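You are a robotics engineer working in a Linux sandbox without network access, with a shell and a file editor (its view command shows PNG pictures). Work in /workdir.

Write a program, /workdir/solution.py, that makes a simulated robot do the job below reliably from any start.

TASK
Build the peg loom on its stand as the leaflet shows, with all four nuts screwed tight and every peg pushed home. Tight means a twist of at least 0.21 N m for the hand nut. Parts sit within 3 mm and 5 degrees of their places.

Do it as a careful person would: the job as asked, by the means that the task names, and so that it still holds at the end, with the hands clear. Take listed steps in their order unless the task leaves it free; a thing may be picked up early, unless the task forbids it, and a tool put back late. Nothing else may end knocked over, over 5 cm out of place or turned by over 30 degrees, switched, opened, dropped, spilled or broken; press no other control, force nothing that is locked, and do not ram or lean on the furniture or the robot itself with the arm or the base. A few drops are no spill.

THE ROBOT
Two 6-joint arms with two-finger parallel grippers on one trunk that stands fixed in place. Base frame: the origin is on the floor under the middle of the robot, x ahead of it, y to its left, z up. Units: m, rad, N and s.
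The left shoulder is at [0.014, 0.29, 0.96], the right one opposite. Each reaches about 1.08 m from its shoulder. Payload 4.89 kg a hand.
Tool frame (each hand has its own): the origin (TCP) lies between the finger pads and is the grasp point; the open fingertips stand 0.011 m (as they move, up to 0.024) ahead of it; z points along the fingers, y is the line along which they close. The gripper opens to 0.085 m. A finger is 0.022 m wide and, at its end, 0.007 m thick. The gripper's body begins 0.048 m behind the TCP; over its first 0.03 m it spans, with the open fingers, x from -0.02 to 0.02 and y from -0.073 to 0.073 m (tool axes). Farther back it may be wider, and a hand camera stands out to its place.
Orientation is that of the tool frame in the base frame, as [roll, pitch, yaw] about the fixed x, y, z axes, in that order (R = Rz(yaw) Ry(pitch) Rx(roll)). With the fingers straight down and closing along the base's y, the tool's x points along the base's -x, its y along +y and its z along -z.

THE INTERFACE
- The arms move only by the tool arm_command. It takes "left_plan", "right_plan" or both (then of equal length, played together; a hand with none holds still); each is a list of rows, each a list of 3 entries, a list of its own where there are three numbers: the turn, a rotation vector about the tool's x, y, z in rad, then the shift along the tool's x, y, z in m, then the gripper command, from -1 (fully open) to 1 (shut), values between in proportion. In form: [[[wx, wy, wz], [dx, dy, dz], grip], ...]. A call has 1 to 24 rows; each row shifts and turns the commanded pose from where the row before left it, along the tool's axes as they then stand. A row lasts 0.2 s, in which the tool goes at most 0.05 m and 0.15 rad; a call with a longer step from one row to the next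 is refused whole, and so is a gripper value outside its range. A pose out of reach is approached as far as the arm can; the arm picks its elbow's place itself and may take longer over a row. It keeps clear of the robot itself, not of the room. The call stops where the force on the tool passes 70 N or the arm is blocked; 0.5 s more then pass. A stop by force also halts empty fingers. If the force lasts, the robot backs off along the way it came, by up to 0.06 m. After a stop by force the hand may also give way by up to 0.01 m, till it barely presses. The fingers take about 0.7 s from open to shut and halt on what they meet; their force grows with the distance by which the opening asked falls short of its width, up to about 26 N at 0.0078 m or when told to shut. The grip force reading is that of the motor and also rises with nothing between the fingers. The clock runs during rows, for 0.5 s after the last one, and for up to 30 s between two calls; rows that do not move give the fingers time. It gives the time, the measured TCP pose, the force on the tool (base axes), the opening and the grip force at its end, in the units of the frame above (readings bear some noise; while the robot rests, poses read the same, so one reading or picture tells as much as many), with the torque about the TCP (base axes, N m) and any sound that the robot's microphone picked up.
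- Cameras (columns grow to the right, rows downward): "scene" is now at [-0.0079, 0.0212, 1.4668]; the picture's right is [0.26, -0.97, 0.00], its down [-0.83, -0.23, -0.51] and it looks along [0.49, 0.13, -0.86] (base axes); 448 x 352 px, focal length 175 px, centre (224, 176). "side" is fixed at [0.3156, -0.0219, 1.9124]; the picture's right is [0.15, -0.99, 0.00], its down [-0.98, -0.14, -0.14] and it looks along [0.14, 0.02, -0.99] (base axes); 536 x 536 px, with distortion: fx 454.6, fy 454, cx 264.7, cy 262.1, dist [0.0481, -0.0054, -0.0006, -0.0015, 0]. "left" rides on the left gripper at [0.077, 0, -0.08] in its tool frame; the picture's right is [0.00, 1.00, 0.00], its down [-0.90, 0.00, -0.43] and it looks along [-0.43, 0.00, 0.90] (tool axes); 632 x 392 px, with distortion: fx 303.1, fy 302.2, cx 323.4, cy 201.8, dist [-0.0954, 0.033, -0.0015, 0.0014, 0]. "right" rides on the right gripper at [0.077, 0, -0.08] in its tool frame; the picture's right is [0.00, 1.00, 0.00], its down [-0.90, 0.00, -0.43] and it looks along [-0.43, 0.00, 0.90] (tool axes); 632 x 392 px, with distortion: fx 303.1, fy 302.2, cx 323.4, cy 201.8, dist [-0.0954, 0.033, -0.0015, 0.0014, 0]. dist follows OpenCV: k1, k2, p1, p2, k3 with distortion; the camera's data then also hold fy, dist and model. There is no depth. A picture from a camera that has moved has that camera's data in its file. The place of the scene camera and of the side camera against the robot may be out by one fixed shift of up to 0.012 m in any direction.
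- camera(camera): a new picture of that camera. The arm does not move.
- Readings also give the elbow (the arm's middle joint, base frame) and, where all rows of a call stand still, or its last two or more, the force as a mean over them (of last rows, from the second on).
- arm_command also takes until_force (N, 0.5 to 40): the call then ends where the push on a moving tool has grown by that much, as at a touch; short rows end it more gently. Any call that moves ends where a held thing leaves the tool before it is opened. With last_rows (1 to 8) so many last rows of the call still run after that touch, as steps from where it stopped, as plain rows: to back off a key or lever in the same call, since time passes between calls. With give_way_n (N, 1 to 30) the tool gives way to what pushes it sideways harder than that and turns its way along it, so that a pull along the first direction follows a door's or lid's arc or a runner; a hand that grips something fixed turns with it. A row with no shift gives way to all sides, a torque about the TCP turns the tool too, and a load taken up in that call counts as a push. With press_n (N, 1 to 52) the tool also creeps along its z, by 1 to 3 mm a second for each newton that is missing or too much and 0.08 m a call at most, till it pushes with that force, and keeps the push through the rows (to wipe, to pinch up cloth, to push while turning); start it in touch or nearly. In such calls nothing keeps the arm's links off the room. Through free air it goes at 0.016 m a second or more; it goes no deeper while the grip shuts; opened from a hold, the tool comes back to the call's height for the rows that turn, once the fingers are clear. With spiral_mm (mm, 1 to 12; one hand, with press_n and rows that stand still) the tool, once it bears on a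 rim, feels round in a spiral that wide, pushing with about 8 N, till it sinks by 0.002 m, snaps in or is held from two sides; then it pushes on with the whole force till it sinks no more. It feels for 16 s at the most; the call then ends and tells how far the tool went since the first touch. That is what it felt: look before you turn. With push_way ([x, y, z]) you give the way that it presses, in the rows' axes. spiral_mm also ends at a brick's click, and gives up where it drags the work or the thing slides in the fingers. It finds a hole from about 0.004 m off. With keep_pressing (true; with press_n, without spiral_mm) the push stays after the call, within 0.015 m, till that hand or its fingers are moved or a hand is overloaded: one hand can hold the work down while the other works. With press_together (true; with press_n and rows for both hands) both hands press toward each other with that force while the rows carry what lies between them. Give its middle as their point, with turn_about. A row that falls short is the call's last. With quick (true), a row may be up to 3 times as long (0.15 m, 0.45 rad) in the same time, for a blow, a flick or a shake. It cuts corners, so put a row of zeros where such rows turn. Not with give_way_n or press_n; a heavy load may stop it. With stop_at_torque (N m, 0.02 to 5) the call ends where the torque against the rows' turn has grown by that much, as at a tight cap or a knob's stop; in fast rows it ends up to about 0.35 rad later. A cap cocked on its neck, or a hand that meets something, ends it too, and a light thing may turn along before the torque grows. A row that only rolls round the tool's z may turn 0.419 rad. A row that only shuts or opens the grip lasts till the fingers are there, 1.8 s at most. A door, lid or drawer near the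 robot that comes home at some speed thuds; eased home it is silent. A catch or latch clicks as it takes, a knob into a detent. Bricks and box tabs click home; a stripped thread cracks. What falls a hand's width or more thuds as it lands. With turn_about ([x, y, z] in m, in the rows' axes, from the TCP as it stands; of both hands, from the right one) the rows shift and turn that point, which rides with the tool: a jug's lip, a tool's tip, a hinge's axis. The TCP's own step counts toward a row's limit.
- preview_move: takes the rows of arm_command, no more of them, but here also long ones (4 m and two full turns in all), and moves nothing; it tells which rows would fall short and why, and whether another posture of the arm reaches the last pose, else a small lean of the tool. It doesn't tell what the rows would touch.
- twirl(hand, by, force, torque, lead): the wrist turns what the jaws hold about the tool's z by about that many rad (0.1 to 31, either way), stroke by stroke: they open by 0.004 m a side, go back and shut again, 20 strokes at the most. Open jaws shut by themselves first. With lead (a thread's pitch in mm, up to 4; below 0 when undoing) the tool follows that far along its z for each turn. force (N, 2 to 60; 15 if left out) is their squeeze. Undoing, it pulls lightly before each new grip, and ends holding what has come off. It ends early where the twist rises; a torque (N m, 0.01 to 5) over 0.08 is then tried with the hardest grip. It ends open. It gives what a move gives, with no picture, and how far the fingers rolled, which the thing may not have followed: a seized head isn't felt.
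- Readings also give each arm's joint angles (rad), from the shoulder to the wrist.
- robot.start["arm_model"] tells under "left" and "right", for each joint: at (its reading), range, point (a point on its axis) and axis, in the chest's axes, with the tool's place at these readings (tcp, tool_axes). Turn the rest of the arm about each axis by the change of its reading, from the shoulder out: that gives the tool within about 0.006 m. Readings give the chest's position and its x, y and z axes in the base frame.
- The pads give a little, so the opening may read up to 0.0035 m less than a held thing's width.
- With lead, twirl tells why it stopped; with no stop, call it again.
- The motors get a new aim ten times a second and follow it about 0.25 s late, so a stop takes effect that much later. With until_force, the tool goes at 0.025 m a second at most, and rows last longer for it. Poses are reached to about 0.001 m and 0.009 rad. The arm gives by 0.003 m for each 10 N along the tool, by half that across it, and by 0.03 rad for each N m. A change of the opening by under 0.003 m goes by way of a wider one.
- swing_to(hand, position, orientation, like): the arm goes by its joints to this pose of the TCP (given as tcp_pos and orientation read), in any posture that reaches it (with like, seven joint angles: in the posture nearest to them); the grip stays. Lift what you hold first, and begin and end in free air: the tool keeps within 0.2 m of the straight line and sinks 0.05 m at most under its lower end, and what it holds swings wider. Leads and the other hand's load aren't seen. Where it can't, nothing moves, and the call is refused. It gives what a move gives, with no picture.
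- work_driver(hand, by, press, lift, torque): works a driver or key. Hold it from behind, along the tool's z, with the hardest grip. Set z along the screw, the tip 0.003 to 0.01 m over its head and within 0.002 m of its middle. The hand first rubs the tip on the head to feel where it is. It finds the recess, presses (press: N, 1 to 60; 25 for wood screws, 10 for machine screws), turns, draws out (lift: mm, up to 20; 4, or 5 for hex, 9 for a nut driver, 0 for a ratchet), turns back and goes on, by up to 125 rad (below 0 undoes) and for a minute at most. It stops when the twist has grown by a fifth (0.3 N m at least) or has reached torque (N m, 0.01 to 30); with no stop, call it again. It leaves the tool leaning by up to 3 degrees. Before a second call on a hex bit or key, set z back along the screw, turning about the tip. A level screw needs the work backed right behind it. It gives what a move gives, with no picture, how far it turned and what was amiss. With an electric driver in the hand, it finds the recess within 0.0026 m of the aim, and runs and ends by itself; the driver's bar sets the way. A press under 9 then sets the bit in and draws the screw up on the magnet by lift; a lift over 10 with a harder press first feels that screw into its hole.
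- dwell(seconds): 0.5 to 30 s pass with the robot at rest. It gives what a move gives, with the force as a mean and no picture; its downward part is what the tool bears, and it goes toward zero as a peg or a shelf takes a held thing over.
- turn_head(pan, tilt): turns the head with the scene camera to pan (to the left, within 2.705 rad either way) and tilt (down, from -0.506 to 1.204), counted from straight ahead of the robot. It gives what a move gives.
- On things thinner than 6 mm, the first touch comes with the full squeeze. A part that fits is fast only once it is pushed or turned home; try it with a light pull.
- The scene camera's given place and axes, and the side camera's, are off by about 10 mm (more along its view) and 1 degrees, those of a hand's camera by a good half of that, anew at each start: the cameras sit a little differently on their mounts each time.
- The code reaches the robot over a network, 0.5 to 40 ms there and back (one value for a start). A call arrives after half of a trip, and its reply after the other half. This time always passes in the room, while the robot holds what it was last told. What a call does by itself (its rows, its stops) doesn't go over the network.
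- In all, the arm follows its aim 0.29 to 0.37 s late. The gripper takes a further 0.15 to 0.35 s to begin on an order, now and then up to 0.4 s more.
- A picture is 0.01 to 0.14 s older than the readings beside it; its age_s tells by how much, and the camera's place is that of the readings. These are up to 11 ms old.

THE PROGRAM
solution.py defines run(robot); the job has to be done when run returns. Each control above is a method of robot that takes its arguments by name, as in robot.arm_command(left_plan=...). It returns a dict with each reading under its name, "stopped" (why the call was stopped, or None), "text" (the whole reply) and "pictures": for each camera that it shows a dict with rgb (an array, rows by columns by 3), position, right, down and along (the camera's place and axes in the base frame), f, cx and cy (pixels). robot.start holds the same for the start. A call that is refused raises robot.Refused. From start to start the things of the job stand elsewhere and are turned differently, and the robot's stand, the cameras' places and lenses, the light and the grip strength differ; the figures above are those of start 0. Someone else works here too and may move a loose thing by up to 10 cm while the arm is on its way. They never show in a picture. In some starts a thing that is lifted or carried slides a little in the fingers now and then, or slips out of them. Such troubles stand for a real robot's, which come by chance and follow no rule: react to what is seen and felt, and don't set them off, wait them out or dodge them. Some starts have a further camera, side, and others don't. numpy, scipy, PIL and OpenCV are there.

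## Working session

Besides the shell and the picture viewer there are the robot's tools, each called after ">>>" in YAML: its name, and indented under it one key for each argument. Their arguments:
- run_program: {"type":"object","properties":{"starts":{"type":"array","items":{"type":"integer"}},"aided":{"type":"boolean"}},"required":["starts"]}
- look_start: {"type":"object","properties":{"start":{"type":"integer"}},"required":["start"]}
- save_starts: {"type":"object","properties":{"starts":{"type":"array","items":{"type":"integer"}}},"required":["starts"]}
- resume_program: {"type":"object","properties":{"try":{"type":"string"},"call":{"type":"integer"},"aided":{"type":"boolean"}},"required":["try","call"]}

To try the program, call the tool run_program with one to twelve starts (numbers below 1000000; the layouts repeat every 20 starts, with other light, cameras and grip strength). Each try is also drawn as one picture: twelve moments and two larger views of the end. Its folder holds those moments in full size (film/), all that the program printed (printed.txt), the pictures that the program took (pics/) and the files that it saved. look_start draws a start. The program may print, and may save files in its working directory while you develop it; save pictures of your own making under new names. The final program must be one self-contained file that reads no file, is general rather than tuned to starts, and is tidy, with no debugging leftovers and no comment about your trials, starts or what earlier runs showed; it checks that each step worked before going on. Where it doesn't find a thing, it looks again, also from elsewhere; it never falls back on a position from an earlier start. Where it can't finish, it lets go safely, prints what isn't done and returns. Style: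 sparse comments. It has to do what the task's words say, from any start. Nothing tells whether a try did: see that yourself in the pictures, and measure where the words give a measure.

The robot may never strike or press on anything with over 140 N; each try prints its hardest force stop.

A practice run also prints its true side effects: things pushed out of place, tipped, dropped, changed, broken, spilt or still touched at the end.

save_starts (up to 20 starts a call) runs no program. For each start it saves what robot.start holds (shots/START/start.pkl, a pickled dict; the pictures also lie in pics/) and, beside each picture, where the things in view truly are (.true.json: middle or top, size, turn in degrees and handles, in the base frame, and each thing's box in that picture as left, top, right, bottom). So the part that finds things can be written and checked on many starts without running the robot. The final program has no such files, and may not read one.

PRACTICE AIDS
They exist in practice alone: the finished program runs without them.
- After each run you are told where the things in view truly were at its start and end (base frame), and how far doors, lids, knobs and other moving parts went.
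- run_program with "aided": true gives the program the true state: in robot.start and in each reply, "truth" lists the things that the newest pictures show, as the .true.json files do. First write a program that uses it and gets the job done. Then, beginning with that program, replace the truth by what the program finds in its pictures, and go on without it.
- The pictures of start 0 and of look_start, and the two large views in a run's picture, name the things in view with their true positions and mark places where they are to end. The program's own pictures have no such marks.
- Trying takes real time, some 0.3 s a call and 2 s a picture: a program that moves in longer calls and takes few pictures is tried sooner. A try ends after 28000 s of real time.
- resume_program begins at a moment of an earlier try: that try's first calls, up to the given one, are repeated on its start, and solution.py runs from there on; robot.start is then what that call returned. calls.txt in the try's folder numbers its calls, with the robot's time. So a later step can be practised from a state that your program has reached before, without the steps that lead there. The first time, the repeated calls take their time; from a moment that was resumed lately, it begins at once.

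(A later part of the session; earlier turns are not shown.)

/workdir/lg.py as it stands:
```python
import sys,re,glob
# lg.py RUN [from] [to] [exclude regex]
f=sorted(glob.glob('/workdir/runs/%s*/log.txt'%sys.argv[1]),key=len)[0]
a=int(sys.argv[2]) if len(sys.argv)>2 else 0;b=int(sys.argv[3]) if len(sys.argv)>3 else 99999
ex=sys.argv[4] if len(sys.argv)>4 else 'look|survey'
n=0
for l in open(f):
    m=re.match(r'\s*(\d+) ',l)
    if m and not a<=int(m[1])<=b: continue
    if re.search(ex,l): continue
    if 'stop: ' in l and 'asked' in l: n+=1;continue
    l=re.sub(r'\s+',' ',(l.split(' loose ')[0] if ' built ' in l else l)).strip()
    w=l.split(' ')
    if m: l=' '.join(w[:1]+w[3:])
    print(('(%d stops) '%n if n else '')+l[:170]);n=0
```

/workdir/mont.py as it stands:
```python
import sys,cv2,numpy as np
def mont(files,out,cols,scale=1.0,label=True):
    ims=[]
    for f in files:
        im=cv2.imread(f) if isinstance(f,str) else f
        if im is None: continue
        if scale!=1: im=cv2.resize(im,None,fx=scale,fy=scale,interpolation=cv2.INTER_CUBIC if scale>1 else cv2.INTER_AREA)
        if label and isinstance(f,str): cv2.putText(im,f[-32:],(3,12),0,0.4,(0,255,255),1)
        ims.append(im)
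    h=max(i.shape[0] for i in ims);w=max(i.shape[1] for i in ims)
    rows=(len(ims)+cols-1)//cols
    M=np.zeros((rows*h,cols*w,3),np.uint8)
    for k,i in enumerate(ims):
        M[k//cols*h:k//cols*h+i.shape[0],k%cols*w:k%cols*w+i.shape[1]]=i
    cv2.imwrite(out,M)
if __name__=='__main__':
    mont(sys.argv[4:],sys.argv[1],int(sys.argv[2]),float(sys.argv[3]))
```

```bash
cd /workdir && sed -n 420,800p src/e_build.py
```

```text
        try:
            for place in way:
                back = bool(bench.trail) and place is bench.trail[-1]
                bench.trail += [] if back else [bench.stand.p]
                arrived = arm.step(pose(place - offset, arm.R), until_force=30)
                bench.place_stand(shifted(bench.stand.T, (arm.p + offset - bench.stand.p) * (1, 1, 0)))
                self.note('slid', None, np.r_[bench.stand.p, (arm.force - self.free) / 1000])
                if not arrived:
                    raise Trouble('the loom does not slide')
                del bench.trail[len(bench.trail) - back:]
        finally:
            arm.relax(self.free)
            self.release()
        return True

    def uncover(self, part):
        """Slides the loom away from a part; False if there is no room for that."""
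        bench = self.bench
        trapped, start = bench.traps(part), bench.stand.p
        if norm(part.p - start) > 0.2 or part.cloud[:, 2].min() > bench.table + 0.012 or not self.slide(bench.escapes(part)):
            return False
        self.place = part.p + trapped * (bench.trail[-1] - start)
        self.failures += 1
        return True

    def unblock(self, part):
        """Takes out the rod that is next to a part; False if there is none to take."""
        bench = self.bench
        for rod in sorted((thing for thing in bench.built if thing.shape is ROD), key=lambda thing: norm(thing.p - part.p)):
            way = cKDTree(rod.cloud).query(part.p)[0] < 0.04 and self.plan(rod, self.alike(ROD, rod.T))
            if way:
                self.take(rod, *way)
                bench.built.remove(rod)
                bench.loose.append(rod)
                self.lift()
                self.put_aside()
                self.place = part.p
                return True
        return False

    def slide_back(self):
        if not self.slide([self.bench.trail[::-1]]):
            raise Trouble('the loom can not be slid back')
        self.bench.update(self.look_at(self.bench.stand.p, 2), self.bench.stand.p, 0.2)

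    def rescue(self, part):
        """Brings a part that lies awkwardly into the open and looks how it came to rest."""
        self.place, part.astray, bench = part.p, True, self.bench
        means = (self.uncover, self.extract) if bench.traps(part) != (self.failures % 4 == 3) else (self.extract, self.uncover)
        used = next((step for step in (*means, self.unblock) if step(part)), None)
        if used is None:
            raise Trouble(f'the fingers can not get at the {part.shape.name}')
        self.search(part.shape)
        for freed in bench.loose:
            freed.astray |= used == self.uncover and freed.shape is part.shape and norm(freed.p - self.place) < 0.03

    # Assembling

    def check_hold(self, view):
        """Takes a slide of the part between the pads into account; that of a smooth rod does not show."""
        arm = self.arm
        freedoms = np.array([[*Z, 0, 0, 0], [*arm.R[:, 0], 0, 0, 0], [0, 0, 0, *arm.R[:, 1]]])[:3 if arm.load.shape in STUD_SPAN else 1]
        fits = [best_fit(Thing(arm.load.shape, shifted(arm.load.T, -drop * Z)), [view], [], freedoms, 0.003) for drop in (0, 0.004, 0.008)]
        fit = max(fits, key=lambda f: f.score + 0.05 * (f is fits[0]))
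        self.note('hold', fit, np.r_[arm.R.T @ (fit.p - arm.load.p), rotvec(fit.T[:3, :3] @ arm.load.T[:3, :3].T) @ arm.R[:, 1]])
        slid = fit.quality > 0.13 and fit.marks > 0.45 and fit.p[2] < arm.load.p[2] - 0.002
        if arm.load.shape is not ROD and (fit.good or slid):
            arm.load.T, arm.hold = fit.T, inverse(arm.T) @ pose(fit.p, fit.T[:3, :3] if arm.load.shape.long else arm.load.T[:3, :3])

    def guided(self, shape, target, view):
        """Corrects a target by the very studs or holes that the part is to meet."""
        bench = self.bench
        if shape is NUT:
            guide = Thing(STUD, pose([*target[:2, 3], bench.table]))
            fit = Fit(guide, [view], [self.arm.load], FLAT[:2], 0.003)
        elif shape in (BAR, PEG):
            guide = bench.stand if shape is BAR else min((t for t in bench.built if t.shape is BAR), key=lambda t: norm(t.p - target[:3, 3]))
            fit = Fit(guide, [view], bench.others(guide, bench.stand), FLAT, 0.002)
        else:
            return target
        closer = fit.T @ inverse(guide.T) @ target
        self.note('guide', fit, np.r_[closer[:2, 3] - target[:2, 3], rotvec(closer[:3, :3] @ target[:3, :3].T)[2]])
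        return closer if fit.quality > 0.45 and norm(closer[:3, 3] - target[:3, 3]) < (0.002 if shape is BAR else 0.005) else target

    def aim(self, seat):
        """Measures the loom and the held part from above; gives the hand pose that seats the part."""
        arm, bench, part = self.arm, self.bench, self.arm.load
        options = self.places(self.alike(part.shape, bench.stand.T @ seat), arm.hold)
        if part.shape is NUT:
            options = [(abs(arm.guess(T)[5] + 2.4), T) for _, T in options]
        goal = next(self.ranked(arm, options, arm.width + 0.012, part, 0.06), None)
        if goal is None:
            raise Trouble(f'the place of the {part.shape.name} is out of reach')
        seat = inverse(bench.stand.T) @ goal @ arm.hold
        hover = shifted(goal, (ENTRY[part.shape] + 0.045) * Z)
        aside = shifted(hover, bench.stand.T[:3, :3] @ (seat[:3, 3] * (0, -1, 0)) if part.shape is RAIL else 0.03 * goal[:3, 0])
        self.travel(aside if part.shape.long and arm.solve(aside) is not None else hover)
        view = arm.look()
        self.check_hold(view)
        if not bench.measure_loom([view]):
            raise Trouble('the stand is not where it was')
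        return self.guided(part.shape, bench.stand.T @ seat, view) @ inverse(arm.hold)

    def note(self, *args):
        pass

    def lower(self, goal):
        """Brings the held part down towards its seat until it bears on something; gives the seat's height."""
        arm, part = self.arm, self.arm.load
        self.travel(shifted(goal, (ENTRY[part.shape] + 0.012) * Z))
        arm.settle(shifted(goal, (ENTRY[part.shape] + 0.003) * Z), 0.00045)
        self.note('above', None, np.r_[(arm.p - goal[:3, 3])[:2], rotvec(arm.R @ goal[:3, :3].T)])
        self.free = arm.force
        arm.press(PUSH[part.shape])
        self.note('insert', None, np.r_[(arm.p - goal[:3, 3])[:2], part.p[2] - (goal @ arm.hold)[2, 3], (arm.force - self.free) / 1000])
        return (goal @ arm.hold)[2, 3]

    def swivel(self, canted):
        """Where only one hole of a beam has found its stud, swings the other end about that stud until it drops too."""
        arm, part = self.arm, self.arm.load
        low = 1 if np.cross(Z, part.axis) @ arm.torque > 0 else -1
        for end, way in itertools.product((low, -low), (1, 1, 1, -1, -1, -1, -1, -1, -1, 1, 1, 1)):
            pivot, before = apply(arm.hold, end * STUD_SPAN[part.shape] * X) * (1, 1, 0), part.p[2]
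            arm.roll(way * WRIST_STEP, press_n=6, turn_about=pivot.tolist())
            self.note('swivel %d %d' % (end, way), None, np.r_[part.p[2] - self.bench.table, (arm.force - self.free) / 1000, arm.torque / 10])
            if part.p[2] < before - 0.002:
                arm.press(PUSH[part.shape])
            if not canted():
                return

    def insert(self, seat):
        """Pushes the held part onto its studs or into its notches or hole; gives its seat, or None if it stays above."""
        arm, part = self.arm, self.arm.load
        level, force = self.lower(self.aim(seat)), PUSH[part.shape]
        depth = lambda: level + ENTRY[part.shape] - part.p[2]
        canted = lambda: part.shape in STUD_SPAN and 0.002 < depth() < 0.016
        if part.p[2] - level > HOME[part.shape]:
            self.check_hold(arm.look())
        if depth() < 0.003:
            arm.press(force, 4, spiral_mm=3)
            self.note('spiral', None, np.r_[part.p[2] - level, (arm.force - self.free) / 1000, arm.torque / 10])
        if canted():
            self.swivel(canted)
        arm.press(1.6 * force, 5)
        self.note('harder', None, np.r_[part.p[2] - level, (arm.force - self.free) / 1000])
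        home, caught = part.p[2] - level < HOME[part.shape], canted()
        arm.relax(self.free)
        if caught:
            # Pulled up by its middle, a beam that is canted on a stud would take the stand along.
            arm.load, part.astray, self.place = None, True, part.p
            raise Trouble(f'the {part.shape.name} is canted on a stud')
        return seat if home else None

    def start_nut(self, seat):
        """Gives the held nut its first turn on a stud; gives where it then sits, or None if it has not caught."""
        arm, nut = self.arm, self.arm.load
        goal = self.aim(seat)
        level = self.lower(goal)
        start, caught = arm.q[5], max(level + HOME[NUT], nut.p[2] - 0.0005)
        arm.roll(self.wrist_range(nut)[1] - start, press_n=PUSH[NUT])
        self.note('first turn', None, np.r_[(arm.p - goal[:3, 3])[:2], nut.p[2] - level, (arm.q[5] - start) / 1000, (arm.force - self.free) / 1000])
        if nut.p[2] > caught:
            arm.roll(start - arm.q[5])
            return None
        arm.relax(self.free)
        return shifted(seat, (THREAD - PITCH * (arm.q[5] - start) / (2 * np.pi)) * Z)

    def wrist_range(self, nut):
        """The wrist angles between which the hand can turn about the vertical where it is."""
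        arm = self.arm
        cloud, hand = self.bench.cloud(nut), hand_boxes(arm.width + 0.012)
        ends = [arm.q[5], arm.q[5]]
        for i, step in enumerate((-0.1, 0.1)):
            while abs(ends[i] + step) < 2.85 and gaps(spun(arm.T, arm.q[5] - ends[i] - step), hand, cloud).min() > 0.003:
                ends[i] += step
        return ends

    def regrip(self, goal, wrist):
        """Opens the fingers, turns them back by whole facets of the nut towards that wrist angle and shuts them again."""
        arm = self.arm
        arm.relax(self.free)
        arm.grip(arm.grip_width + 0.012)
        arm.roll(-FACET * int((arm.q[5] - wrist) / FACET))
        arm.settle(pose(goal, turn(swing(arm.R[:, 2], -Z)) @ arm.R), 0.0007, 3)
        arm.grip(0)

    def snug(self, end):
        """Turns a nut on in small steps until it is tight or the twist has long stopped growing; gives the twist it bore."""
        arm, twists, borne = self.arm, [0.0] * 2, []
        while len(borne) < 26 and arm.q[5] < end and max(borne, default=0) < TWIST_AIM and max(borne[:-9], default=0) < 0.17:
            # Pressing on the nut keeps the stand from turning along.
            arm.roll(6 * WRIST_STEP, press_n=min(7 + self.failures, 10))
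            twists.append(arm.torque[2])
            borne.append(np.mean(twists[-3:]))
        self.note('snug', None, np.r_[twists[2:]] / 10)
        return max(borne, default=0)

    def tighten(self, nut):
        """Runs a nut down its stud stroke by stroke and turns it tight."""
        way = self.plan(nut, self.alike(NUT, nut.T))
        if way is None:
            raise Trouble('the nut is out of reach')
        self.take(nut, *way)
        arm, (low, high) = self.arm, self.wrist_range(nut)
        arm.load, seated = None, arm.p - (nut.seat[2, 3] - NUT_SEAT) * Z
        left, twist = 2 * np.pi * (nut.seat[2, 3] - NUT_SEAT) / PITCH - 0.8, 0.0
        for _ in range(20):
            if high - arm.q[5] < (0.3 if left > 0.1 else 1.4):
                self.regrip(seated + (nut.seat[2, 3] - NUT_SEAT) * Z, low)
            start = arm.q[5]
            if left > 0.1:
                free = arm.roll(min(left, high - start), lead=PITCH, stop_at_torque=0.15)
                left = (left - (arm.q[5] - start)) * free
            else:
                twist, left = self.snug(high), 3.0
            nut.seat = shifted(nut.seat, -min(PITCH * (arm.q[5] - start) / (2 * np.pi), nut.seat[2, 3] - NUT_SEAT) * Z)
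            self.note('stroke %d' % bool(arm.stopped), None, np.r_[arm.p - seated, nut.seat[2, 3] - NUT_SEAT, arm.width, np.r_[arm.q[5] - start, arm.torque[2]] / 1000])
            if twist > 0.15 or norm((arm.p - seated)[:2]) > 0.005:
                break
        arm.relax(self.free)
        self.release()
        if twist < TWIST_LEAST:
            raise Trouble('the nut does not get tight')
        nut.seat = pose([*nut.seat[:2, 3], NUT_SEAT])
        self.confirm(nut, nut.seat)
        self.tight += 1
        return True

    def confirm(self, part, seat):
        """Looks whether the part just let go of sits in its place."""
        bench = self.bench
        level = turn(swing(part.axis, part.axis * (1, 1, 0)) if part.shape is ROD else swing(part.T[:3, 2] * np.sign(part.T[2, 2]), Z))
        part.T = pose([*part.p[:2], bench.table + seat[2, 3]], level @ part.T[:3, :3])
        fit, view = self.inspect(part, backed(self.arm.T, -0.045))
        bench.measure_loom([view], 0.008)
        part.T = fit.T
        self.note('seated', fit, fit.p - (bench.stand.T @ seat)[:3, 3])
        if not fit.good or not bench.fills(part, seat):
            raise Trouble(f'the {part.shape.name} is not in its place')

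    def fetch(self, shape, target):
        """Takes a part that can go straight to the target, or else gets one ready and gives None."""
        parts = sorted((t for t in self.bench.loose if t.shape is shape), key=lambda t: (not t.upright, norm(t.p - target[:3, 3])))
        if not parts:
            raise Trouble(f'no loose {shape.name} is in sight')
        targets = {True: self.alike(shape, target), False: []}
        for part in parts:
            if shape is BAR and not (part.upright or part.inverted):
                self.tell_top(part)
            way = self.plan(part, targets[part.upright])
            if way and part.upright:
                self.take(part, *way)
                return part
            if way:
                self.overturn(part, way)
                return None
        if not any(self.relay(part, targets[part.upright]) for part in parts):
            self.rescue(parts[0])
        return None

    def install(self, shape, seat):
        """Brings a part to its seat; False if something else had to be seen to first."""
        bench = self.bench
        for part in bench.loose:
            if part.shape is shape and bench.fills(part, seat):
                bench.count_built(part, pose([*seat[:2, 3], max(part.p[2] - bench.table, seat[2, 3]) if shape is NUT else seat[2, 3]], seat[:3, :3]))
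                return True
            if bench.in_the_way(part):
                self.rescue(part)
                return False
        if bench.trail:
            self.slide_back()
            return False
        part = self.fetch(shape, bench.stand.T @ seat)
        if part is None:
            return False
        for _ in range(2):
            self.lift()
            reached = self.start_nut(seat) if shape is NUT else self.insert(seat)
            if reached is not None:
                break
        else:
            raise Trouble(f'the {shape.name} does not go in')
        self.place = part.p
        self.release()
        self.confirm(part, reached)
        bench.count_built(part, reached)
        return True

    def free_hand(self):
        arm = self.arm
        if arm.holding:
            self.lift()
            self.put_aside()
        else:
            if arm.load and arm.load in self.bench.loose:
                self.bench.loose.remove(arm.load)
                self.place = arm.p
            self.release()

    def persist(self, shape, action, *arguments):
        """Repeats an action until it has worked; after trouble the hand is freed and the table is looked over."""
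        self.failures, troubled = 0, False
        for _ in range(24):
            try:
                if troubled:
                    self.free_hand()
                    self.search(shape)
                    troubled = False
                if action(*arguments):
                    return
            except self.faults as trouble:
                print('trying again:', trouble)
                self.failures, troubled = self.failures + 1, True
            if self.failures > 10:
                break
        raise Trouble(f'gave up on a {shape.name}')

    def audit(self):
        """Looks over the whole loom; a rod or peg that has left its place becomes due again."""
        bench = self.bench
        doubtful = [part for part in bench.built if part.shape in (ROD, PEG)]
        for vantages in (VANTAGES, VANTAGES[3:]):
            views = self.look_at(bench.stand.p, 3, vantages)
            if not views or not bench.measure_loom(views):
                raise Trouble('the loom is not where it was')
            fits = [Fit(part, views, bench.others(part, bench.stand), UPRIGHT, 0.003) for part in doubtful]
            self.note('audit', None, np.r_[[fit.quality for fit in fits]] / 10)
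            doubtful = [part for part, fit in zip(doubtful, fits) if not fit.good or norm(fit.p - part.p) > 0.0028]
            if not doubtful:
                break
        bench.built, self.place = [part for part in bench.built if part not in doubtful], bench.stand.p
        return True

    def build(self):
        self.prepare()
        self.place = self.bench.stand.p
        for _ in range(3):
            while self.bench.due():
                shape, seat = self.bench.due()[0]
                self.persist(shape, self.install, shape, seat)
                if shape is NUT:
                    self.persist(shape, self.tighten, self.bench.built[-1])
            self.persist(PEG, self.audit)
            if not self.bench.due():
                break

    def withdraw(self):
        """Puts down what the hand may still hold and takes it away from the work."""
        steps = (self.free_hand, self.release) + (self.slide_back,) * bool(self.bench and self.bench.trail)
        for step in steps + (lambda: self.travel(self.arm.park),):
            try:
                step()
            except self.faults as trouble:
                print('while withdrawing:', trouble)

    def work(self):
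        try:
            self.build()
        except Exception as trouble:
            print('stopped:', trouble)
        self.withdraw()
        due = [shape for shape, _ in (self.bench.due() if self.bench else STEPS)]
        undone = [f'{due.count(shape)} x {shape.name} not in place' for shape in KIT if shape in due]
        undone += [f'{KIT[NUT] - self.tight} x nut not tight'] * (self.tight < KIT[NUT])
        print('not done: ' + ', '.join(undone) if undone else 'the loom is built')


def run(robot):
    Builder(robot).work()
```

```bash
cd /workdir && cat src/a_geom.py src/aa_shapes.py; cat mk.py; cat off.py
```

```text
"""Builds the peg loom: rails, bars, nuts, lease rods, then the pegs of the far and of the near bar."""
import functools
import itertools
import re

import cv2
import numpy as np
from scipy import ndimage
from scipy.optimize import least_squares
from scipy.spatial import ConvexHull, cKDTree
from scipy.spatial.transform import Rotation

X, Y, Z = np.eye(3)
norm = np.linalg.norm


class Trouble(Exception):
    """A step did not work and may be tried again."""


def turn(v):
    return cv2.Rodrigues(np.asarray(v, float))[0]


def rotvec(R):
    return Rotation.from_matrix(R).as_rotvec()


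def wrap(a, period=2 * np.pi):
    return (a + period / 2) % period - period / 2


def heading(v):
    return np.arctan2(v[1], v[0])


def swing(a, b):
    """The rotation vector of the least turn from direction a to b."""
    axis = np.cross(a, b)
    return axis / max(norm(axis), 1e-12) * np.arctan2(norm(axis), a @ b)


def pose(p, R=np.eye(3)):
    T = np.eye(4)
    T[:3, :3], T[:3, 3] = R, p
    return T


def inverse(T):
    return pose(-T[:3, :3].T @ T[:3, 3], T[:3, :3].T)


def apply(T, points):
    return np.asarray(points, float) @ T[:3, :3].T + T[:3, 3]


def shifted(T, d):
    return pose(T[:3, 3] + d, T[:3, :3])


def backed(T, distance):
    return shifted(T, -distance * T[:3, 2])


def spun(T, angle):
    return pose(T[:3, 3], turn(angle * Z) @ T[:3, :3])


def tool(yaw, pitch=0.0):
    """Fingers down, the camera behind the direction yaw; a positive pitch makes it look down more steeply."""
    return turn(yaw * Z) @ turn((np.pi + pitch) * Y)


def ramp(value, low, high):
    return np.clip((value - low) / (high - low), 0, 1)


def gaps(T, boxes, cloud):
    """How far each point of the cloud is from the nearest of the boxes at pose T."""
    points = apply(inverse(T), cloud).astype(np.float32)
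    middle, half = np.float32(boxes.mean(1)), np.float32(np.diff(boxes, axis=1)[:, 0] / 2)
    each = [np.abs(points[None, :, k] - middle[:, k, None]) - half[:, k, None] for k in range(3)]
    return np.maximum(np.maximum(each[0], each[1]), each[2]).min(0)


def lowest(T, boxes):
    return T[2, 3] + (boxes * T[2, :3]).min(1).sum(1).min()


class Solid:
    """A convex piece: its corners, points all over it, and the outlines that a camera sees on it."""

    def __init__(self, corners, cloud):
        self.corners, self.cloud, self.outlines = corners, cloud, []

    def show(self, points, contrast, facing=None, mark=False):
        self.outlines.append((np.array(points, float), np.array(contrast, float), facing, mark))
        return self

    def moved(self, T):
        solid = Solid(apply(T, self.corners), apply(T, self.cloud))
        for points, contrast, facing, mark in self.outlines:
            solid.show(apply(T, points), contrast, None if facing is None else T[:3, :3] @ facing, mark)
        return solid


def grid(*axes):
    return np.array(list(itertools.product(*axes)), float)


def circle(r, z, x=0.0, y=0.0):
    a = np.linspace(0, 2 * np.pi, 48, endpoint=False)
    return np.c_[x + r * np.cos(a), y + r * np.sin(a), np.full(48, z)]


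def box(x, y, z, spacing=0.008):
    cloud = grid(*(np.linspace(low, high, int(np.ceil((high - low) / spacing)) + 1) for low, high in (x, y, z)))
    return Solid(grid(x, y, z), cloud[((cloud == cloud.min(0)) | (cloud == cloud.max(0))).any(1)])


def lathe(*profile):
    corners = np.concatenate([circle(r, z) for z, r in profile])
    levels = np.linspace(profile[0][0], profile[-1][0], int((profile[-1][0] - profile[0][0]) / 0.007) + 2)
    return Solid(corners, np.concatenate([circle(np.interp(z, *zip(*profile)), z)[::4] for z in levels]))


def span(half, middle=0.0):
    return middle - half, middle + half


class Shape:
    """rests lists the ways in which it can lie, as a turn and the height of its origin; the first is upright."""

    def __init__(self, name, colour, solids, rests=((0 * X, 0.0),)):
        self.name, self.colour, self.solids = name, colour, solids
        self.rests = [pose(z * Z, turn(v)) for v, z in rests]
        self.cloud = np.concatenate([solid.cloud for solid in solids])
        self.half = np.abs(self.cloud).max(0)
        self.boxes = np.array([[solid.corners.min(0), solid.corners.max(0)] for solid in solids])
        self.long = bool(self.half[0] > 0.1)


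DARK, TAN = (0, -1, 0), (1, -0.5, -0.5)
STUDS = grid((0.082, -0.082), (0.1, -0.1))
PEG_HOLES = 0.031 * np.arange(-2, 3)
PEG_RIM = np.array([(z, side * r, 0) for z, r in ((-0.017, 0.0039), (-0.011, 0.0039), (-0.005, 0.0065), (0.001, 0.005), (0.008, 0.0065), (0.015, 0.0065))
                    for side in (1, -1)] + [(-0.0195, 0, -1), (0.0195, 0, 1)])


def make_stand():
    solids = [box(span(0.025), span(0.085), (0, 0.0165)).show(grid(span(0.025), span(0.085), [0.0165]), (1, -0.7, 0), Z)]
    for y in (0.1, -0.1):
        solids.append(box(span(0.105), span(0.0175, y), (0, 0.02)).show(grid(span(0.105), span(0.0175, y), [0.02]), (1, -0.7, 0), Z))
    solids += [lathe((0.02, 0.004), (0.065, 0.004)).moved(pose([x, y, 0])) for x, y in STUDS]
    return Shape('stand', 'warm', solids)


def make_beam(name, colour, contrast, length, width, stud, notches=(), blind=()):
    x, y, z = span(length / 2), span(width / 2), span(0.009)
    solid = box(x, y, z)
    for side in (1, -1):
        solid.show(grid(x, [side * y[1]], z), contrast, side * Y).show(grid(x, y, [side * z[1]]), contrast, side * Z)
        for at in (stud, -stud):
            solid.show(circle(0.0044, side * z[1], at), DARK, side * Z, True)
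        for at in notches:
            solid.show(grid(span(0.0063, at), [side * y[1]], (0.001, 0.009)), DARK, side * Y, True)
    for at in notches:
        solid.show(grid(span(0.0063, at), y, [z[1]]), (0, 0, -1), Z, True)
    for at in blind:
        solid.show(circle(0.004, z[1], at), DARK, Z, True)
    rests = [(0 * X, 0.009), (np.pi / 2 * X, y[1]), (-np.pi / 2 * X, y[1]), (np.pi * X, 0.009)]
    return Shape(name, colour, [solid], rests)


def make_nut():
    """A knob with six lobes on a brass boss."""
    knob, boss = lathe((-0.0045, 0.016), (0.009, 0.016)), lathe((-0.009, 0.009), (-0.0045, 0.009))
    lobes = 0.0143 + 0.0016 * np.cos(np.arange(48) * np.pi / 4)
    knob.show(circle(lobes, 0.009), (0, 0, 1), Z).show(circle(0.005, 0.009), (0, -0.5, -0.5), Z, True)
    knob.show(circle(lobes, -0.0045), (0, 0, 1), -Z).show(knob.corners[knob.corners[:, 1] > 0.005] * (0.92, 0.92, 1), (0, 0, 1), Y)
    boss.show(circle(0.009, -0.009), (1, 0, -1), -Z, True).show(boss.corners[boss.corners[:, 1] > 0], (1, 0, -1), Y)
    return Shape('nut', 'pale', [knob, boss], [(0 * X, 0.009), (np.pi / 2 * X, 0.015), (np.pi * X, 0.009)])


def make_peg():
    profiles = (((-0.0195, 0.003), (-0.0185, 0.0039), (-0.0065, 0.0039)), ((-0.0065, 0.0065), (-0.0035, 0.0065), (0.0005, 0.005)),
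                ((0.0005, 0.005), (0.0065, 0.0065), (0.0165, 0.0065), (0.0195, 0.0047)))
    solids = [solid.show(solid.corners, TAN) for solid in (lathe(*profile) for profile in profiles)]
    return Shape('peg', 'warm', solids, [(0 * X, 0.0195), (np.pi / 2 * Y, 0.0065)])


def make_rod():
    solid = lathe((-0.12, 0.006), (0.12, 0.006))
    return Shape('rod', 'warm', [solid.show(solid.corners, TAN).moved(pose(0 * X, turn(np.pi / 2 * Y)))], [(0 * X, 0.014)])


def make_stud():
    solid = lathe((0.056, 0.004), (0.064, 0.004), (0.065, 0.0032))
    return Shape('stud', 'pale', [solid.show(solid.corners, (0, -0.8, 1))])


def make_block():
    solid = box(span(0.105), span(0.04), (0, 0.018)).show(grid(span(0.105), span(0.04), [0.018]), (-0.5, 0, 1), Z)
    for x, y in grid(0.044 * np.arange(-2, 3), span(0.023)):
        solid.show(circle(0.0043, 0.018, x, y), DARK, Z, True)
    return Shape('block', 'teal', [solid])


def make_leaflet():
    """Its origin is the middle of the lower edge; x points to the back."""
    strips = [box((0, 0), span(0.213), (z, z + 0.052), 0.011).moved(pose(0 * X, turn(0.45 * Y))) for z in np.arange(6) * 0.052]
    return Shape('leaflet', 'pale', strips)


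STAND, STUD, BLOCK, LEAFLET = make_stand(), make_stud(), make_block(), make_leaflet()
NUT, PEG, ROD = make_nut(), make_peg(), make_rod()
RAIL = make_beam('rail', 'pale', (1, 0, 0), 0.21, 0.026, 0.082, notches=(0.026, -0.026))
BAR = make_beam('bar', 'green', (0, 1, -0.6), 0.236, 0.028, 0.1, blind=PEG_HOLES)
RACK = Shape('rack', 'warm', [box(span(0.07), span(0.009), (0, 0.006))] + [box(span(0.007, x), span(0.035), (0, 0.02)) for x in (0.072, -0.072)])


def hand_boxes(opening):
    """The gripper with its camera and wrist, as lower and upper corners in the tool frame."""
    y = opening / 2
    tip = np.sqrt(0.0575 ** 2 - (y - 0.0057) ** 2) - 0.033
    finger = [(0.011, y, y + 0.0105, tip - 0.015, tip), (0.011, y, y + 0.0145, tip - 0.0375, tip - 0.015),
              (0.015, y, y + 0.031, tip - 0.052, tip - 0.0375), (0.02, y, min(y + 0.043, 0.073), tip - 0.075, tip - 0.052)]
    boxes = [((-x, side * y0, z0), (x, side * y1, z1)) for x, y0, y1, z0, z1 in finger for side in (1, -1)]
    boxes += [((-0.02, -0.07, -0.095), (0.02, 0.07, -0.048)), ((-0.04, -0.04, -0.14), (0.04, 0.04, -0.068)),
              ((0.03, -0.028, -0.125), (0.102, 0.028, -0.064)), ((-0.06, -0.06, -0.36), (0.06, 0.06, -0.14))]
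    return np.sort(boxes, axis=1)


class Thing:
    def __init__(self, shape, T, astray=False):
        self.shape, self.T, self.seat, self.astray = shape, T, None, astray

    @property
    def axis(self):
        return self.T[:3, 0 if self.shape.long else 2]

    @property
    def upright(self):
        return self.shape is ROD or self.T[2, 2] > 0.9

    @property
    def inverted(self):
        return self.shape is not ROD and self.T[2, 2] < -0.5

    @property
    def p(self):
        return self.T[:3, 3]

    @property
    def cloud(self):
        return apply(self.T, self.shape.cloud)


KIT = {RAIL: 2, BAR: 2, ROD: 2, NUT: 4, PEG: 10}
ENTRY = {RAIL: 0.045, BAR: 0.027, NUT: 0.009, ROD: 0.009, PEG: 0.013}
PUSH = {RAIL: 8, BAR: 8, NUT: 4, ROD: 6, PEG: 8}
HOME = {RAIL: 0.011, BAR: 0.011, NUT: 0.0079, ROD: 0.006, PEG: 0.0025}
HUES = {RAIL: ['pine'], BAR: ['green'], NUT: ['ivory', 'brass'], ROD: ['orange'], PEG: ['tan']}
STUD_SPAN = {RAIL: 0.082, BAR: 0.1}
NUT_SEAT, THREAD, PITCH, FACET = 0.065, 0.0076, 0.00125, np.pi / 6
TWIST_AIM, TWIST_LEAST = 0.3, 0.24
ACROSS = turn(np.pi / 2 * Z)
STEPS = ([(RAIL, pose([0, y, 0.029])) for y in (0.1, -0.1)] + [(BAR, pose([x, 0, 0.047], ACROSS)) for x in (0.082, -0.082)]
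         + [(NUT, pose([x, y, NUT_SEAT])) for x, y in STUDS] + [(ROD, pose([x, 0, 0.035], ACROSS)) for x in (0.026, -0.026)]
         + [(PEG, pose([x, y, 0.0625])) for x in (0.082, -0.082) for y in PEG_HOLES])

HIGH, WRIST_STEP, CELL = 1.15, 0.009, 0.005
CAMERA, GAZE = np.array([0.077, 0, -0.08]), np.array([-0.43, 0, 0.903])
VANTAGES = ((0, 0.3, 0, 0.34), (1.3, 0.1, 0.05, 0.31), (-1.3, 0.1, -0.05, 0.31), (-1.3, 0.35, 0.08, 0.26), (0, -0.2, -0.08, 0.26), (0, 0.1, 0.07, 0.21),
            (1.3, 0.35, -0.08, 0.27), (0.6, 0, 0, 0.36), (-0.6, 0, 0, 0.36), (0, -0.3, 0.08, 0.33), (2.4, 0.5, 0, 0.3), (-2.4, 0.5, 0, 0.3))
CLOSE_VANTAGES = [(yaw, pitch, 0, 0.22) for pitch in (0.1, -0.15, 0.4) for yaw in (-0.7, 0.8, 2.3, -2.2)]
import sys,glob
# mk.py [final] | mk.py [resume.pkl] [extra.py]
src=''.join(open(f).read() for f in sorted(glob.glob('/workdir/src/*.py')))
a=sys.argv[1:]
if a==['final']:
    import re
    src=re.sub(r"\n    def note\(self, \*args\):\n        pass\n","",src)
    src=''.join(l for l in src.splitlines(True) if 'self.note(' not in l)
else:
    res=[x for x in a if x.endswith('.pkl')];ex=[x for x in a if x.endswith('.py')]
    src+=open('/workdir/devtail.py').read()+'\nRESUME = %r\nEXTRA = None\n'%('/workdir/'+res[0] if res else None)
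    if ex: src+=open(ex[0]).read()
open('/workdir/solution.py','w').write(src)
compile(src,'solution.py','exec');print(len(src.splitlines()),'lines')
from dev import *
class FakeRobot:
    Refused=KeyError
    def __init__(s,start): s.start=dict(start,pictures={k:dict(rgb=np.full((40,40,3),99,np.uint8)) for k in('left','right')});s.previews=0
    def preview_move(s,**k): s.previews+=1;return {}
def state(run,n):
    fs=sorted(glob.glob('/workdir/runs/%s/state_*.pkl'%run));f=min(fs,key=lambda f:abs(int(f[-8:-4])-n))
    S=pickle.load(open(f,'rb'))
    def th(x):
        t=Thing(SH[x[0]],x[1]);t.seat=x[2];return t
    b=Builder(FakeRobot(S['start']))
    for a,(m,tone,order) in zip(b.arms,S['arms']):
        a.mount,a.tone,a.order=m,tone,order;a.T=a.park;a.p,a.R=a.T[:3,3],a.T[:3,:3];a.q=a.solve(a.T)
    b.arm=b.arms[S['arm']]
    B=b.bench=Bench.__new__(Bench)
    B.trail=[];B.table,B.clutter,B.border,B.stand=S['table'],S['clutter'],S['border'],th(S['stand'])
    B.fixtures,B.loose,B.built=([th(x) for x in S[k]] for k in('fixtures','loose','built'))
    return b
Bench.note=lambda *a:None
```

```bash
cd /workdir && ls runs/041_start164 | head -50; sed -n 85,130p runs/041_start164/calls.txt | cut -c1-220; python lg.py 041_start164 0 140 'xxxx' | cut -c1-200 | tail -70
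```

```text
calls.txt
film
film.png
log.txt
pics
printed.txt
solution.py
state_0048.pkl
state_0080.pkl
state_0103.pkl
state_0127.pkl
state_0151.pkl
view_0005.pkl
view_0007.pkl
view_0010.pkl
view_0012.pkl
view_0014.pkl
view_0016.pkl
view_0018.pkl
view_0021.pkl
view_0024.pkl
view_0026.pkl
view_0029.pkl
view_0031.pkl
view_0033.pkl
view_0036.pkl
view_0038.pkl
view_0040.pkl
view_0042.pkl
view_0044.pkl
view_0046.pkl
view_0048.pkl
view_0051.pkl
view_0061.pkl
view_0080.pkl
view_0082.pkl
view_0093.pkl
view_0095.pkl
view_0097.pkl
view_0099.pkl
view_0101.pkl
view_0103.pkl
view_0117.pkl
view_0119.pkl
view_0121.pkl
view_0123.pkl
view_0125.pkl
view_0127.pkl
view_0141.pkl
view_0143.pkl
85 221.6 s arm_command
86 223.3 s arm_command
87 224.8 s arm_command
88 226.7 s arm_command
89 228.4 s arm_command
90 230.1 s arm_command
91 232.2 s arm_command
92 235.8 s arm_command
93 235.8 s camera
94 239.8 s arm_command
95 239.8 s camera
96 245.6 s arm_command
97 245.6 s camera
98 253.2 s arm_command
99 253.2 s camera
100 257.1 s arm_command
101 257.1 s camera
102 262.8 s arm_command
103 262.9 s camera
104 264.2 s preview_move
105 264.3 s preview_move
106 264.4 s preview_move
107 269.3 s arm_command
108 271.2 s arm_command
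109 273.3 s arm_command
110 274.9 s arm_command
111 276.1 s arm_command
112 277.8 s arm_command
113 279.6 s arm_command
114 281.3 s arm_command
115 283.4 s arm_command
116 286.1 s arm_command
117 286.1 s camera
118 290.1 s arm_command
119 290.1 s camera
120 295.8 s arm_command
121 295.8 s camera
122 300.4 s arm_command
123 300.4 s camera
124 304.3 s arm_command
125 304.4 s camera
126 310.1 s arm_command
127 310.2 s camera
128 311.6 s preview_move
129 311.7 s preview_move
130 311.8 s preview_move
89 PRINT trying again: the rail has slipped out
89 free_hand
91 search
91 survey
93 look left 25
95 look left 26
97 look left 27
97 update
97 survey
99 look left 28
101 look left 29
103 look left 30
103 update
103 loom w0.73 q0.84 m0.68 n1641 [ 0.1 -0.01 -4.26]
103 install rail [ 0. -100.] built 1
106 overturn
106 take left rail at [510.59 507.74 748.99] slack 0.014
107 stop: stopped in row 15 (left hand): the arm was blocked; the commanded pose is now the measured one {}
107 ! take stopped in row 15 (left hand): the arm was blocked; the commanded pose is now the measured one
107 ! overturn stopped in row 15 (left hand): the arm was blocked; the commanded pose is now the measured one
107 ! install stopped in row 15 (left hand): the arm was blocked; the commanded pose is now the measured one
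107 PRINT trying again: stopped in row 15 (left hand): the arm was blocked; the commanded pose is now the measured one
107 free_hand
109 stop: stopped in row 4 (left hand): the arm was blocked (hand on something outside); the commanded pose is now the measured one {}
109 ! free_hand stopped in row 4 (left hand): the arm was blocked (hand on something outside); the commanded pose is now the measured one
109 PRINT trying again: stopped in row 4 (left hand): the arm was blocked (hand on something outside); the commanded pose is now the measured one
109 free_hand
111 stop: stopped in row 4 (left hand): the arm was blocked; the commanded pose is now the measured one {}
111 ! free_hand stopped in row 4 (left hand): the arm was blocked; the commanded pose is now the measured one
111 PRINT trying again: stopped in row 4 (left hand): the arm was blocked; the commanded pose is now the measured one
111 free_hand
113 stop: stopped in row 3 (left hand): the arm was blocked (hand on something outside); the commanded pose is now the measured one {}
113 ! free_hand stopped in row 3 (left hand): the arm was blocked (hand on something outside); the commanded pose is now the measured one
113 PRINT trying again: stopped in row 3 (left hand): the arm was blocked (hand on something outside); the commanded pose is now the measured one
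113 free_hand
115 search
115 survey
117 look left 31
119 look left 32
121 look left 33
121 update
121 survey
123 look left 34
125 look left 35
127 look left 36
127 update
127 loom w0.73 q0.84 m0.69 n1649 [-0.13 -0.08 0.21]
127 install rail [ 0. -100.] built 1
130 overturn
130 take left rail at [510.6 507.66 748.99] slack 0.014
131 stop: stopped in row 15 (left hand): the arm was blocked (hand on something outside); the commanded pose is now the measured one {}
131 ! take stopped in row 15 (left hand): the arm was blocked (hand on something outside); the commanded pose is now the measured one
131 ! overturn stopped in row 15 (left hand): the arm was blocked (hand on something outside); the commanded pose is now the measured one
131 ! install stopped in row 15 (left hand): the arm was blocked (hand on something outside); the commanded pose is now the measured one
131 PRINT trying again: stopped in row 15 (left hand): the arm was blocked (hand on something outside); the commanded pose is now the measured one
131 free_hand
133 stop: stopped in row 4 (left hand): the arm was blocked (hand on something outside); the commanded pose is now the measured one {}
133 ! free_hand stopped in row 4 (left hand): the arm was blocked (hand on something outside); the commanded pose is now the measured one
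133 PRINT trying again: stopped in row 4 (left hand): the arm was blocked (hand on something outside); the commanded pose is now the measured one
133 free_hand
135 stop: stopped in row 4 (left hand): the arm was blocked; the commanded pose is now the measured one {}
135 ! free_hand stopped in row 4 (left hand): the arm was blocked; the commanded pose is now the measured one
135 PRINT trying again: stopped in row 4 (left hand): the arm was blocked; the commanded pose is now the measured one
135 free_hand
137 stop: stopped in row 3 (left hand): the arm was blocked (hand on something outside); the commanded pose is now the measured one {}
137 ! free_hand stopped in row 3 (left hand): the arm was blocked (hand on something outside); the commanded pose is now the measured one
137 PRINT trying again: stopped in row 3 (left hand): the arm was blocked (hand on something outside); the commanded pose is now the measured one
137 free_hand
139 search
139 survey
```

```bash
cd /workdir && cat devtail.py; cat dev.py; ls shots | head -80; cat shots/104/pics/*scene*.true.json | head -120
```

```text
# ---- development only ----
import pickle, time, os, traceback, copy
np.set_printoptions(precision=2, suppress=True, linewidth=170)
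LOG = open('log.txt', 'a')
T0, LIMIT = time.time(), 6000
SH = {s.name: s for s in (STAND, BLOCK, BAR, RAIL, ROD, NUT, PEG, LEAFLET, RACK)}


class Proxy:
    def __init__(self, robot):
        self.robot, self.start, self.n, self.t, self.truth, self.pics = robot, robot.start, 0, 0, None, 0
        self.Refused = robot.Refused

    def __getattr__(self, name):
        def call(**k):
            self.n += 1
            if time.time() - T0 > LIMIT:
                raise SystemExit('time limit')
            r = getattr(self.robot, name)(**k)
            self.t = r.get('time_s', self.t)
            if r.get('truth'):
                self.truth = r['truth']
            if name == 'camera':
                self.pics += 1
            if r.get('stopped'):
                log('   stop:', r['stopped'][:150], {x: k[x] for x in k if 'plan' not in x})
            snd = [l for l in r.get('text', '').split('\n') if re.search('sound|thud|click|crack', l)]
            if snd:
                log('   sound:', snd)
            return r
        return call


def log(*a):
    print('%4d %4.0f %4.0f' % (PROXY.n, PROXY.t, time.time() - T0), *a, file=LOG, flush=True)


def _note(self, label, fit, values):
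    log('  ', label, '' if fit is None else 'q%.2f m%.2f n%d' % (fit.quality, fit.marks, fit.count), 1000 * np.asarray(values))


Builder.note = Bench.note = _note
_print = print


def print(*a, **k):
    if 'file' not in k:
        log('PRINT', *a)
    _print(*a, **k)


def dump(b):
    th = lambda t: (t.shape.name, t.T, t.seat)
    B = b.bench
    return dict(start={k: v for k, v in b.arms[0].start0.items()}, arm=b.arms.index(b.arm), arms=[(a.mount, a.tone, a.order) for a in b.arms],
                table=B.table, clutter=B.clutter, border=B.border, stand=th(B.stand), fixtures=[th(t) for t in B.fixtures],
                loose=[th(t) for t in B.loose], built=[th(t) for t in B.built], extra={k: v for k, v in vars(b).items() if k not in ('arms', 'arm', 'bench', 'robot') and isinstance(v, (int, float, str, np.ndarray))})


def restore(robot, S):
    def th(x):
        t = Thing(SH[x[0]], x[1])
        t.seat = x[2]
        return t
    now = robot.start
    robot.start = S['start']
    b = Builder(robot)
    for a, (m, tone, order) in zip(b.arms, S['arms']):
        a.mount, a.tone, a.order, a.start0 = m, tone, order, S['start']
        if now is not None and 'left_tcp_pos' in now:
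            a.read(now)
    b.arm = b.arms[S['arm']]
    B = b.bench = Bench.__new__(Bench)
    B.table, B.clutter, B.border, B.stand = S['table'], S['clutter'], S['border'], th(S['stand'])
    B.fixtures, B.loose, B.built = ([th(x) for x in S[k]] for k in ('fixtures', 'loose', 'built'))
    vars(b).update(S['extra'])
    return b


def traced(cls, name, show=lambda *a: ''):
    f = getattr(cls, name)

    def g(self, *a, **k):
        log(name, show(self, *a))
        try:
            return f(self, *a, **k)
        except Trouble as t:
            log(' !', name, t)
            raise
        except Exception:
            log(' !!', name, traceback.format_exc())
            raise
    setattr(cls, name, g)


def _install(self, shape, seat):
    pickle.dump(dump(self), open('state_%04d.pkl' % PROXY.n, 'wb'))
    return '%s %s built %d loose %s' % (shape.name, seat[:2, 3] * 1000, len(self.bench.built), ''.join(t.shape.name[:2] + ('' if t.upright else '*') + ' ' for t in self.bench.loose))


traced(Builder, 'install', _install)
traced(Builder, 'take', lambda s, part, arm, g, w, slack: '%s %s at %s slack %.3f' % (arm.side, part.shape.name, part.p * 1000, slack))
for _n in ('search', 'free_hand', 'relay', 'set_down', 'tighten', 'overview', 'survey', 'rescue', 'audit', 'withdraw', 'overturn', 'unfold', 'uncover', 'slide', 'swivel', 'extract', 'unblock'):
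    traced(Builder, _n)
traced(Bench, 'update')
_look = Arm.look


def look(self):
    reply = self.robot.camera(camera=self.side)
    pickle.dump(dict(side=self.side, T=self.T, width=self.width, mount=self.mount, tone=self.tone, pic={**reply['pictures'][self.side], 'rgb': cv2.imencode('.png', reply['pictures'][self.side]['rgb'])[1]}, truth=reply.get('truth'),
                     things=[(t.shape.name, t.T) for t in BUILDER.bench.things] if BUILDER.bench else None, load=self.load and (self.load.shape.name, self.load.T)), open('view_%04d.pkl' % PROXY.n, 'wb'))
    log('   look', self.side, PROXY.pics)
    return View(reply['pictures'][self.side], self)


Arm.look = look
_Builder = Builder


def run(robot):
    global PROXY, BUILDER, Builder
    PROXY = Proxy(robot)
    if RESUME:
        PROXY.n = int(RESUME[-8:-4])
        Builder = _Builder
        BUILDER = restore(PROXY, pickle.load(open(RESUME, 'rb')))
        BUILDER.prepare = lambda: None
    else:
        BUILDER = _Builder(PROXY)
        for a in BUILDER.arms:
            a.start0 = {k: v for k, v in robot.start.items() if k != 'pictures'}
    if EXTRA:
        return EXTRA(BUILDER)
    try:
        BUILDER.work()
    except BaseException:
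        log(traceback.format_exc())
        _print('CRASH', traceback.format_exc()[-300:])
    log('end')
import sys,glob,pickle,importlib,os,time
src=''.join(open(f).read() for f in sorted(glob.glob('/workdir/src/*.py')))
open('/workdir/full.py','w').write(src)
from full import *
import full
from mont import mont
_bal=View.balance
def _keep(self,rgb):
    self.rgb=rgb.astype(np.uint8);_bal(self,rgb)
if 'LEAN' not in os.environ: View.balance=_keep
np.set_printoptions(precision=4,suppress=True,linewidth=170)
DIRS=sorted(glob.glob('/workdir/runs/01[89]_start*'))
class FA:
    def __init__(s,side): s.side=side;s.mount=np.zeros(6);s.load=None;s.tone=np.array([-0.12,-0.13])
def load(d,mounts=True):
    D=pickle.load(open(d+'/data.pkl','rb'));A={s:FA(s) for s in('left','right')};V=[]
    if mounts and os.path.exists(d+'/m.pkl'):
        m=pickle.load(open(d+'/m.pkl','rb'))
        for s in A:A[s].mount=m[s]
    for l in D['log']:
        a=A[l['side']];a.T=l['T'];a.width=l['width'];v=View(l['pic'],a);v.tag=l['tag'];v.side=l['side'];V.append(v)
    return V,D['truth'],A
def bgr(v): return v.rgb[:,:,::-1].astype(np.uint8).copy()
SH={s.name:s for s in (STAND,BLOCK,BAR,RAIL,ROD,NUT,PEG,LEAFLET,RACK)}
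def known(d): return [Thing(SH[n],T) for n,T in pickle.load(open(d+'/k.pkl','rb'))]
def draw(fits,v,k=2,gain=1,crop=None):
    im=cv2.resize(bgr(v),None,fx=k,fy=k,interpolation=cv2.INTER_CUBIC);U=[]
    for f in fits:
        for e in f.edges:
            if e.view is not v: continue
            uv=v.project(apply(f.T,e.points));U.append(uv)
            for p,q,h,w in zip(uv,e.found,e.hit,e.weight):
                P=tuple(int(c) for c in ((p+0.5)*k-0.5)*16);Q=tuple(int(c) for c in ((p+(q-p)*gain+0.5)*k-0.5)*16)
                if gain>1 and w>0.3: cv2.line(im,P,Q,(255,0,255),1,cv2.LINE_AA,4)
                cv2.circle(im,P,16,(255,0,0) if h else (0,0,255),-1,cv2.LINE_AA,4)
    if crop:
        c=(v.project(fits[0].p)*k).astype(int);im=cv2.getRectSubPix(im,(crop,crop),tuple(map(float,c)))
    return im
def plot(b,W,res=0.0025):
    m=Map(W,b.stand.p+[0,0.1,0],0.55,res,b.table+0.01)
    im=sum(v.sample(v.rgb,uv)*ok[...,None] for v,uv,ok in zip(W,m.uv,m.valid))/np.maximum(m.valid.sum(0),1)[...,None]
    im=im[:,:,::-1].astype(np.uint8).copy();px=lambda P:((np.asarray(P)[:,:2]-m.points[0,0,:2])/res).round().astype(np.int32)
    for t in b.things:
        for s in t.shape.solids: cv2.polylines(im,[cv2.convexHull(px(apply(t.T,s.corners)))],True,(0,0,255) if t in b.loose and t.upright else (255,0,255) if t in b.loose else (255,0,0),1)
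    for p in px(b.clutter): cv2.circle(im,tuple(map(int,p)),0,(0,255,255))
    if b.border is not None: cv2.polylines(im,[px(b.border[:,0])],True,(0,255,255),1)
    return im.transpose(1,0,2)[::-1,::-1].copy()
def rv(run,n):
    "view, things, load of a logged run"
    d=pickle.load(open(glob.glob('/workdir/runs/%s/view_%04d.pkl'%(run,n))[0],'rb'))
    a=FA(d['side']);a.T=d['T'];a.width=d['width'];a.mount=d['mount'];a.tone=d['tone']
    pic=dict(d['pic']);pic['rgb']=cv2.imdecode(pic['rgb'],1)
    v=View(pic,a);v.truth=d['truth']
    things=[Thing(SH[s],T) for s,T in d['things'] or []]
    ld=d['load'] and min((t for t in things if t.shape.name==d['load'][0]),key=lambda t:norm(t.p-d['load'][1][:3,3]))
    return v,things,ld
def views_of(run): return [int(f[-8:-4]) for f in sorted(glob.glob('/workdir/runs/%s/view_*.pkl'%run))]
0
1
10
100
101
102
103
104
105
106
107
108
109
11
110
111
112
113
114
115
116
117
118
119
12
13
14
15
16
17
18
19
2
3
4
5
6
7
8
9
{"time_s": 0.0, "things": [{"name": "loom stand", "centre": [0.525, 0.139, 0.773], "size": [0.236, 0.21, 0.065], "yaw": -4.0, "tilt": 0, "foot_top_z": [0.74, 0.805], "box": [194, 130, 247, 180]}, {"name": "notched rail", "centre": [0.44, 0.282, 0.749], "size": [0.21, 0.026, 0.018], "yaw": 0.0, "tilt": 0, "foot_top_z": [0.74, 0.758], "box": [180, 146, 199, 183]}, {"name": "peg bar", "centre": [0.479, 0.33, 0.749], "size": [0.236, 0.028, 0.018], "yaw": -3.0, "tilt": 0, "foot_top_z": [0.74, 0.758], "box": [171, 138, 194, 176]}, {"name": "lease rod", "centre": [0.318, 0.132, 0.758], "size": [0.24, 0.012, 0.012], "yaw": -92.0, "tilt": 0, "foot_top_z": [0.752, 0.764], "box": [188, 183, 240, 198]}, {"name": "warp peg", "centre": [0.258, -0.261, 0.76], "size": [0.013, 0.013, 0.039], "yaw": 132.0, "tilt": 0, "foot_top_z": [0.74, 0.779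]}, {"name": "warp peg", "centre": [0.424, -0.14, 0.76], "size": [0.013, 0.013, 0.039], "yaw": 72.0, "tilt": 0, "foot_top_z": [0.74, 0.779]}, {"name": "warp peg", "centre": [0.61, -0.076, 0.76], "size": [0.013, 0.013, 0.039], "yaw": 19.0, "tilt": 0, "foot_top_z": [0.74, 0.779]}, {"name": "warp peg", "centre": [0.459, -0.022, 0.76], "size": [0.013, 0.013, 0.039], "yaw": -72.0, "tilt": 0, "foot_top_z": [0.74, 0.779]}, {"name": "warp peg", "centre": [0.431, -0.259, 0.76], "size": [0.013, 0.013, 0.039], "yaw": 118.0, "tilt": 0, "foot_top_z": [0.74, 0.779]}, {"name": "notched rail", "centre": [0.509, 0.514, 0.749], "size": [0.21, 0.026, 0.018], "yaw": 6.0, "tilt": 0, "foot_top_z": [0.74, 0.758], "box": [143, 130, 161, 163]}, {"name": "peg bar", "centre": [0.437, 0.414, 0.749], "size": [0.236, 0.028, 0.018], "yaw": 11.0, "tilt": 0, "foot_top_z": [0.74, 0.758], "box": [157, 141, 172, 181]}, {"name": "lease rod", "centre": [0.362, 0.131, 0.758], "size": [0.24, 0.012, 0.012], "yaw": -92.0, "tilt": 0, "foot_top_z": [0.752, 0.764], "box": [191, 175, 242, 189]}, {"name": "warp peg", "centre": [0.508, -0.01, 0.76], "size": [0.013, 0.013, 0.039], "yaw": 177.0, "tilt": 0, "foot_top_z": [0.74, 0.779]}, {"name": "warp peg", "centre": [0.393, -0.027, 0.76], "size": [0.013, 0.013, 0.039], "yaw": -89.0, "tilt": 0, "foot_top_z": [0.74, 0.779]}, {"name": "warp peg", "centre": [0.336, -0.112, 0.76], "size": [0.013, 0.013, 0.039], "yaw": -130.0, "tilt": 0, "foot_top_z": [0.74, 0.779]}, {"name": "warp peg", "centre": [0.602, -0.014, 0.76], "size": [0.013, 0.013, 0.039], "yaw": 108.0, "tilt": 0, "foot_top_z": [0.74, 0.779]}]}
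```

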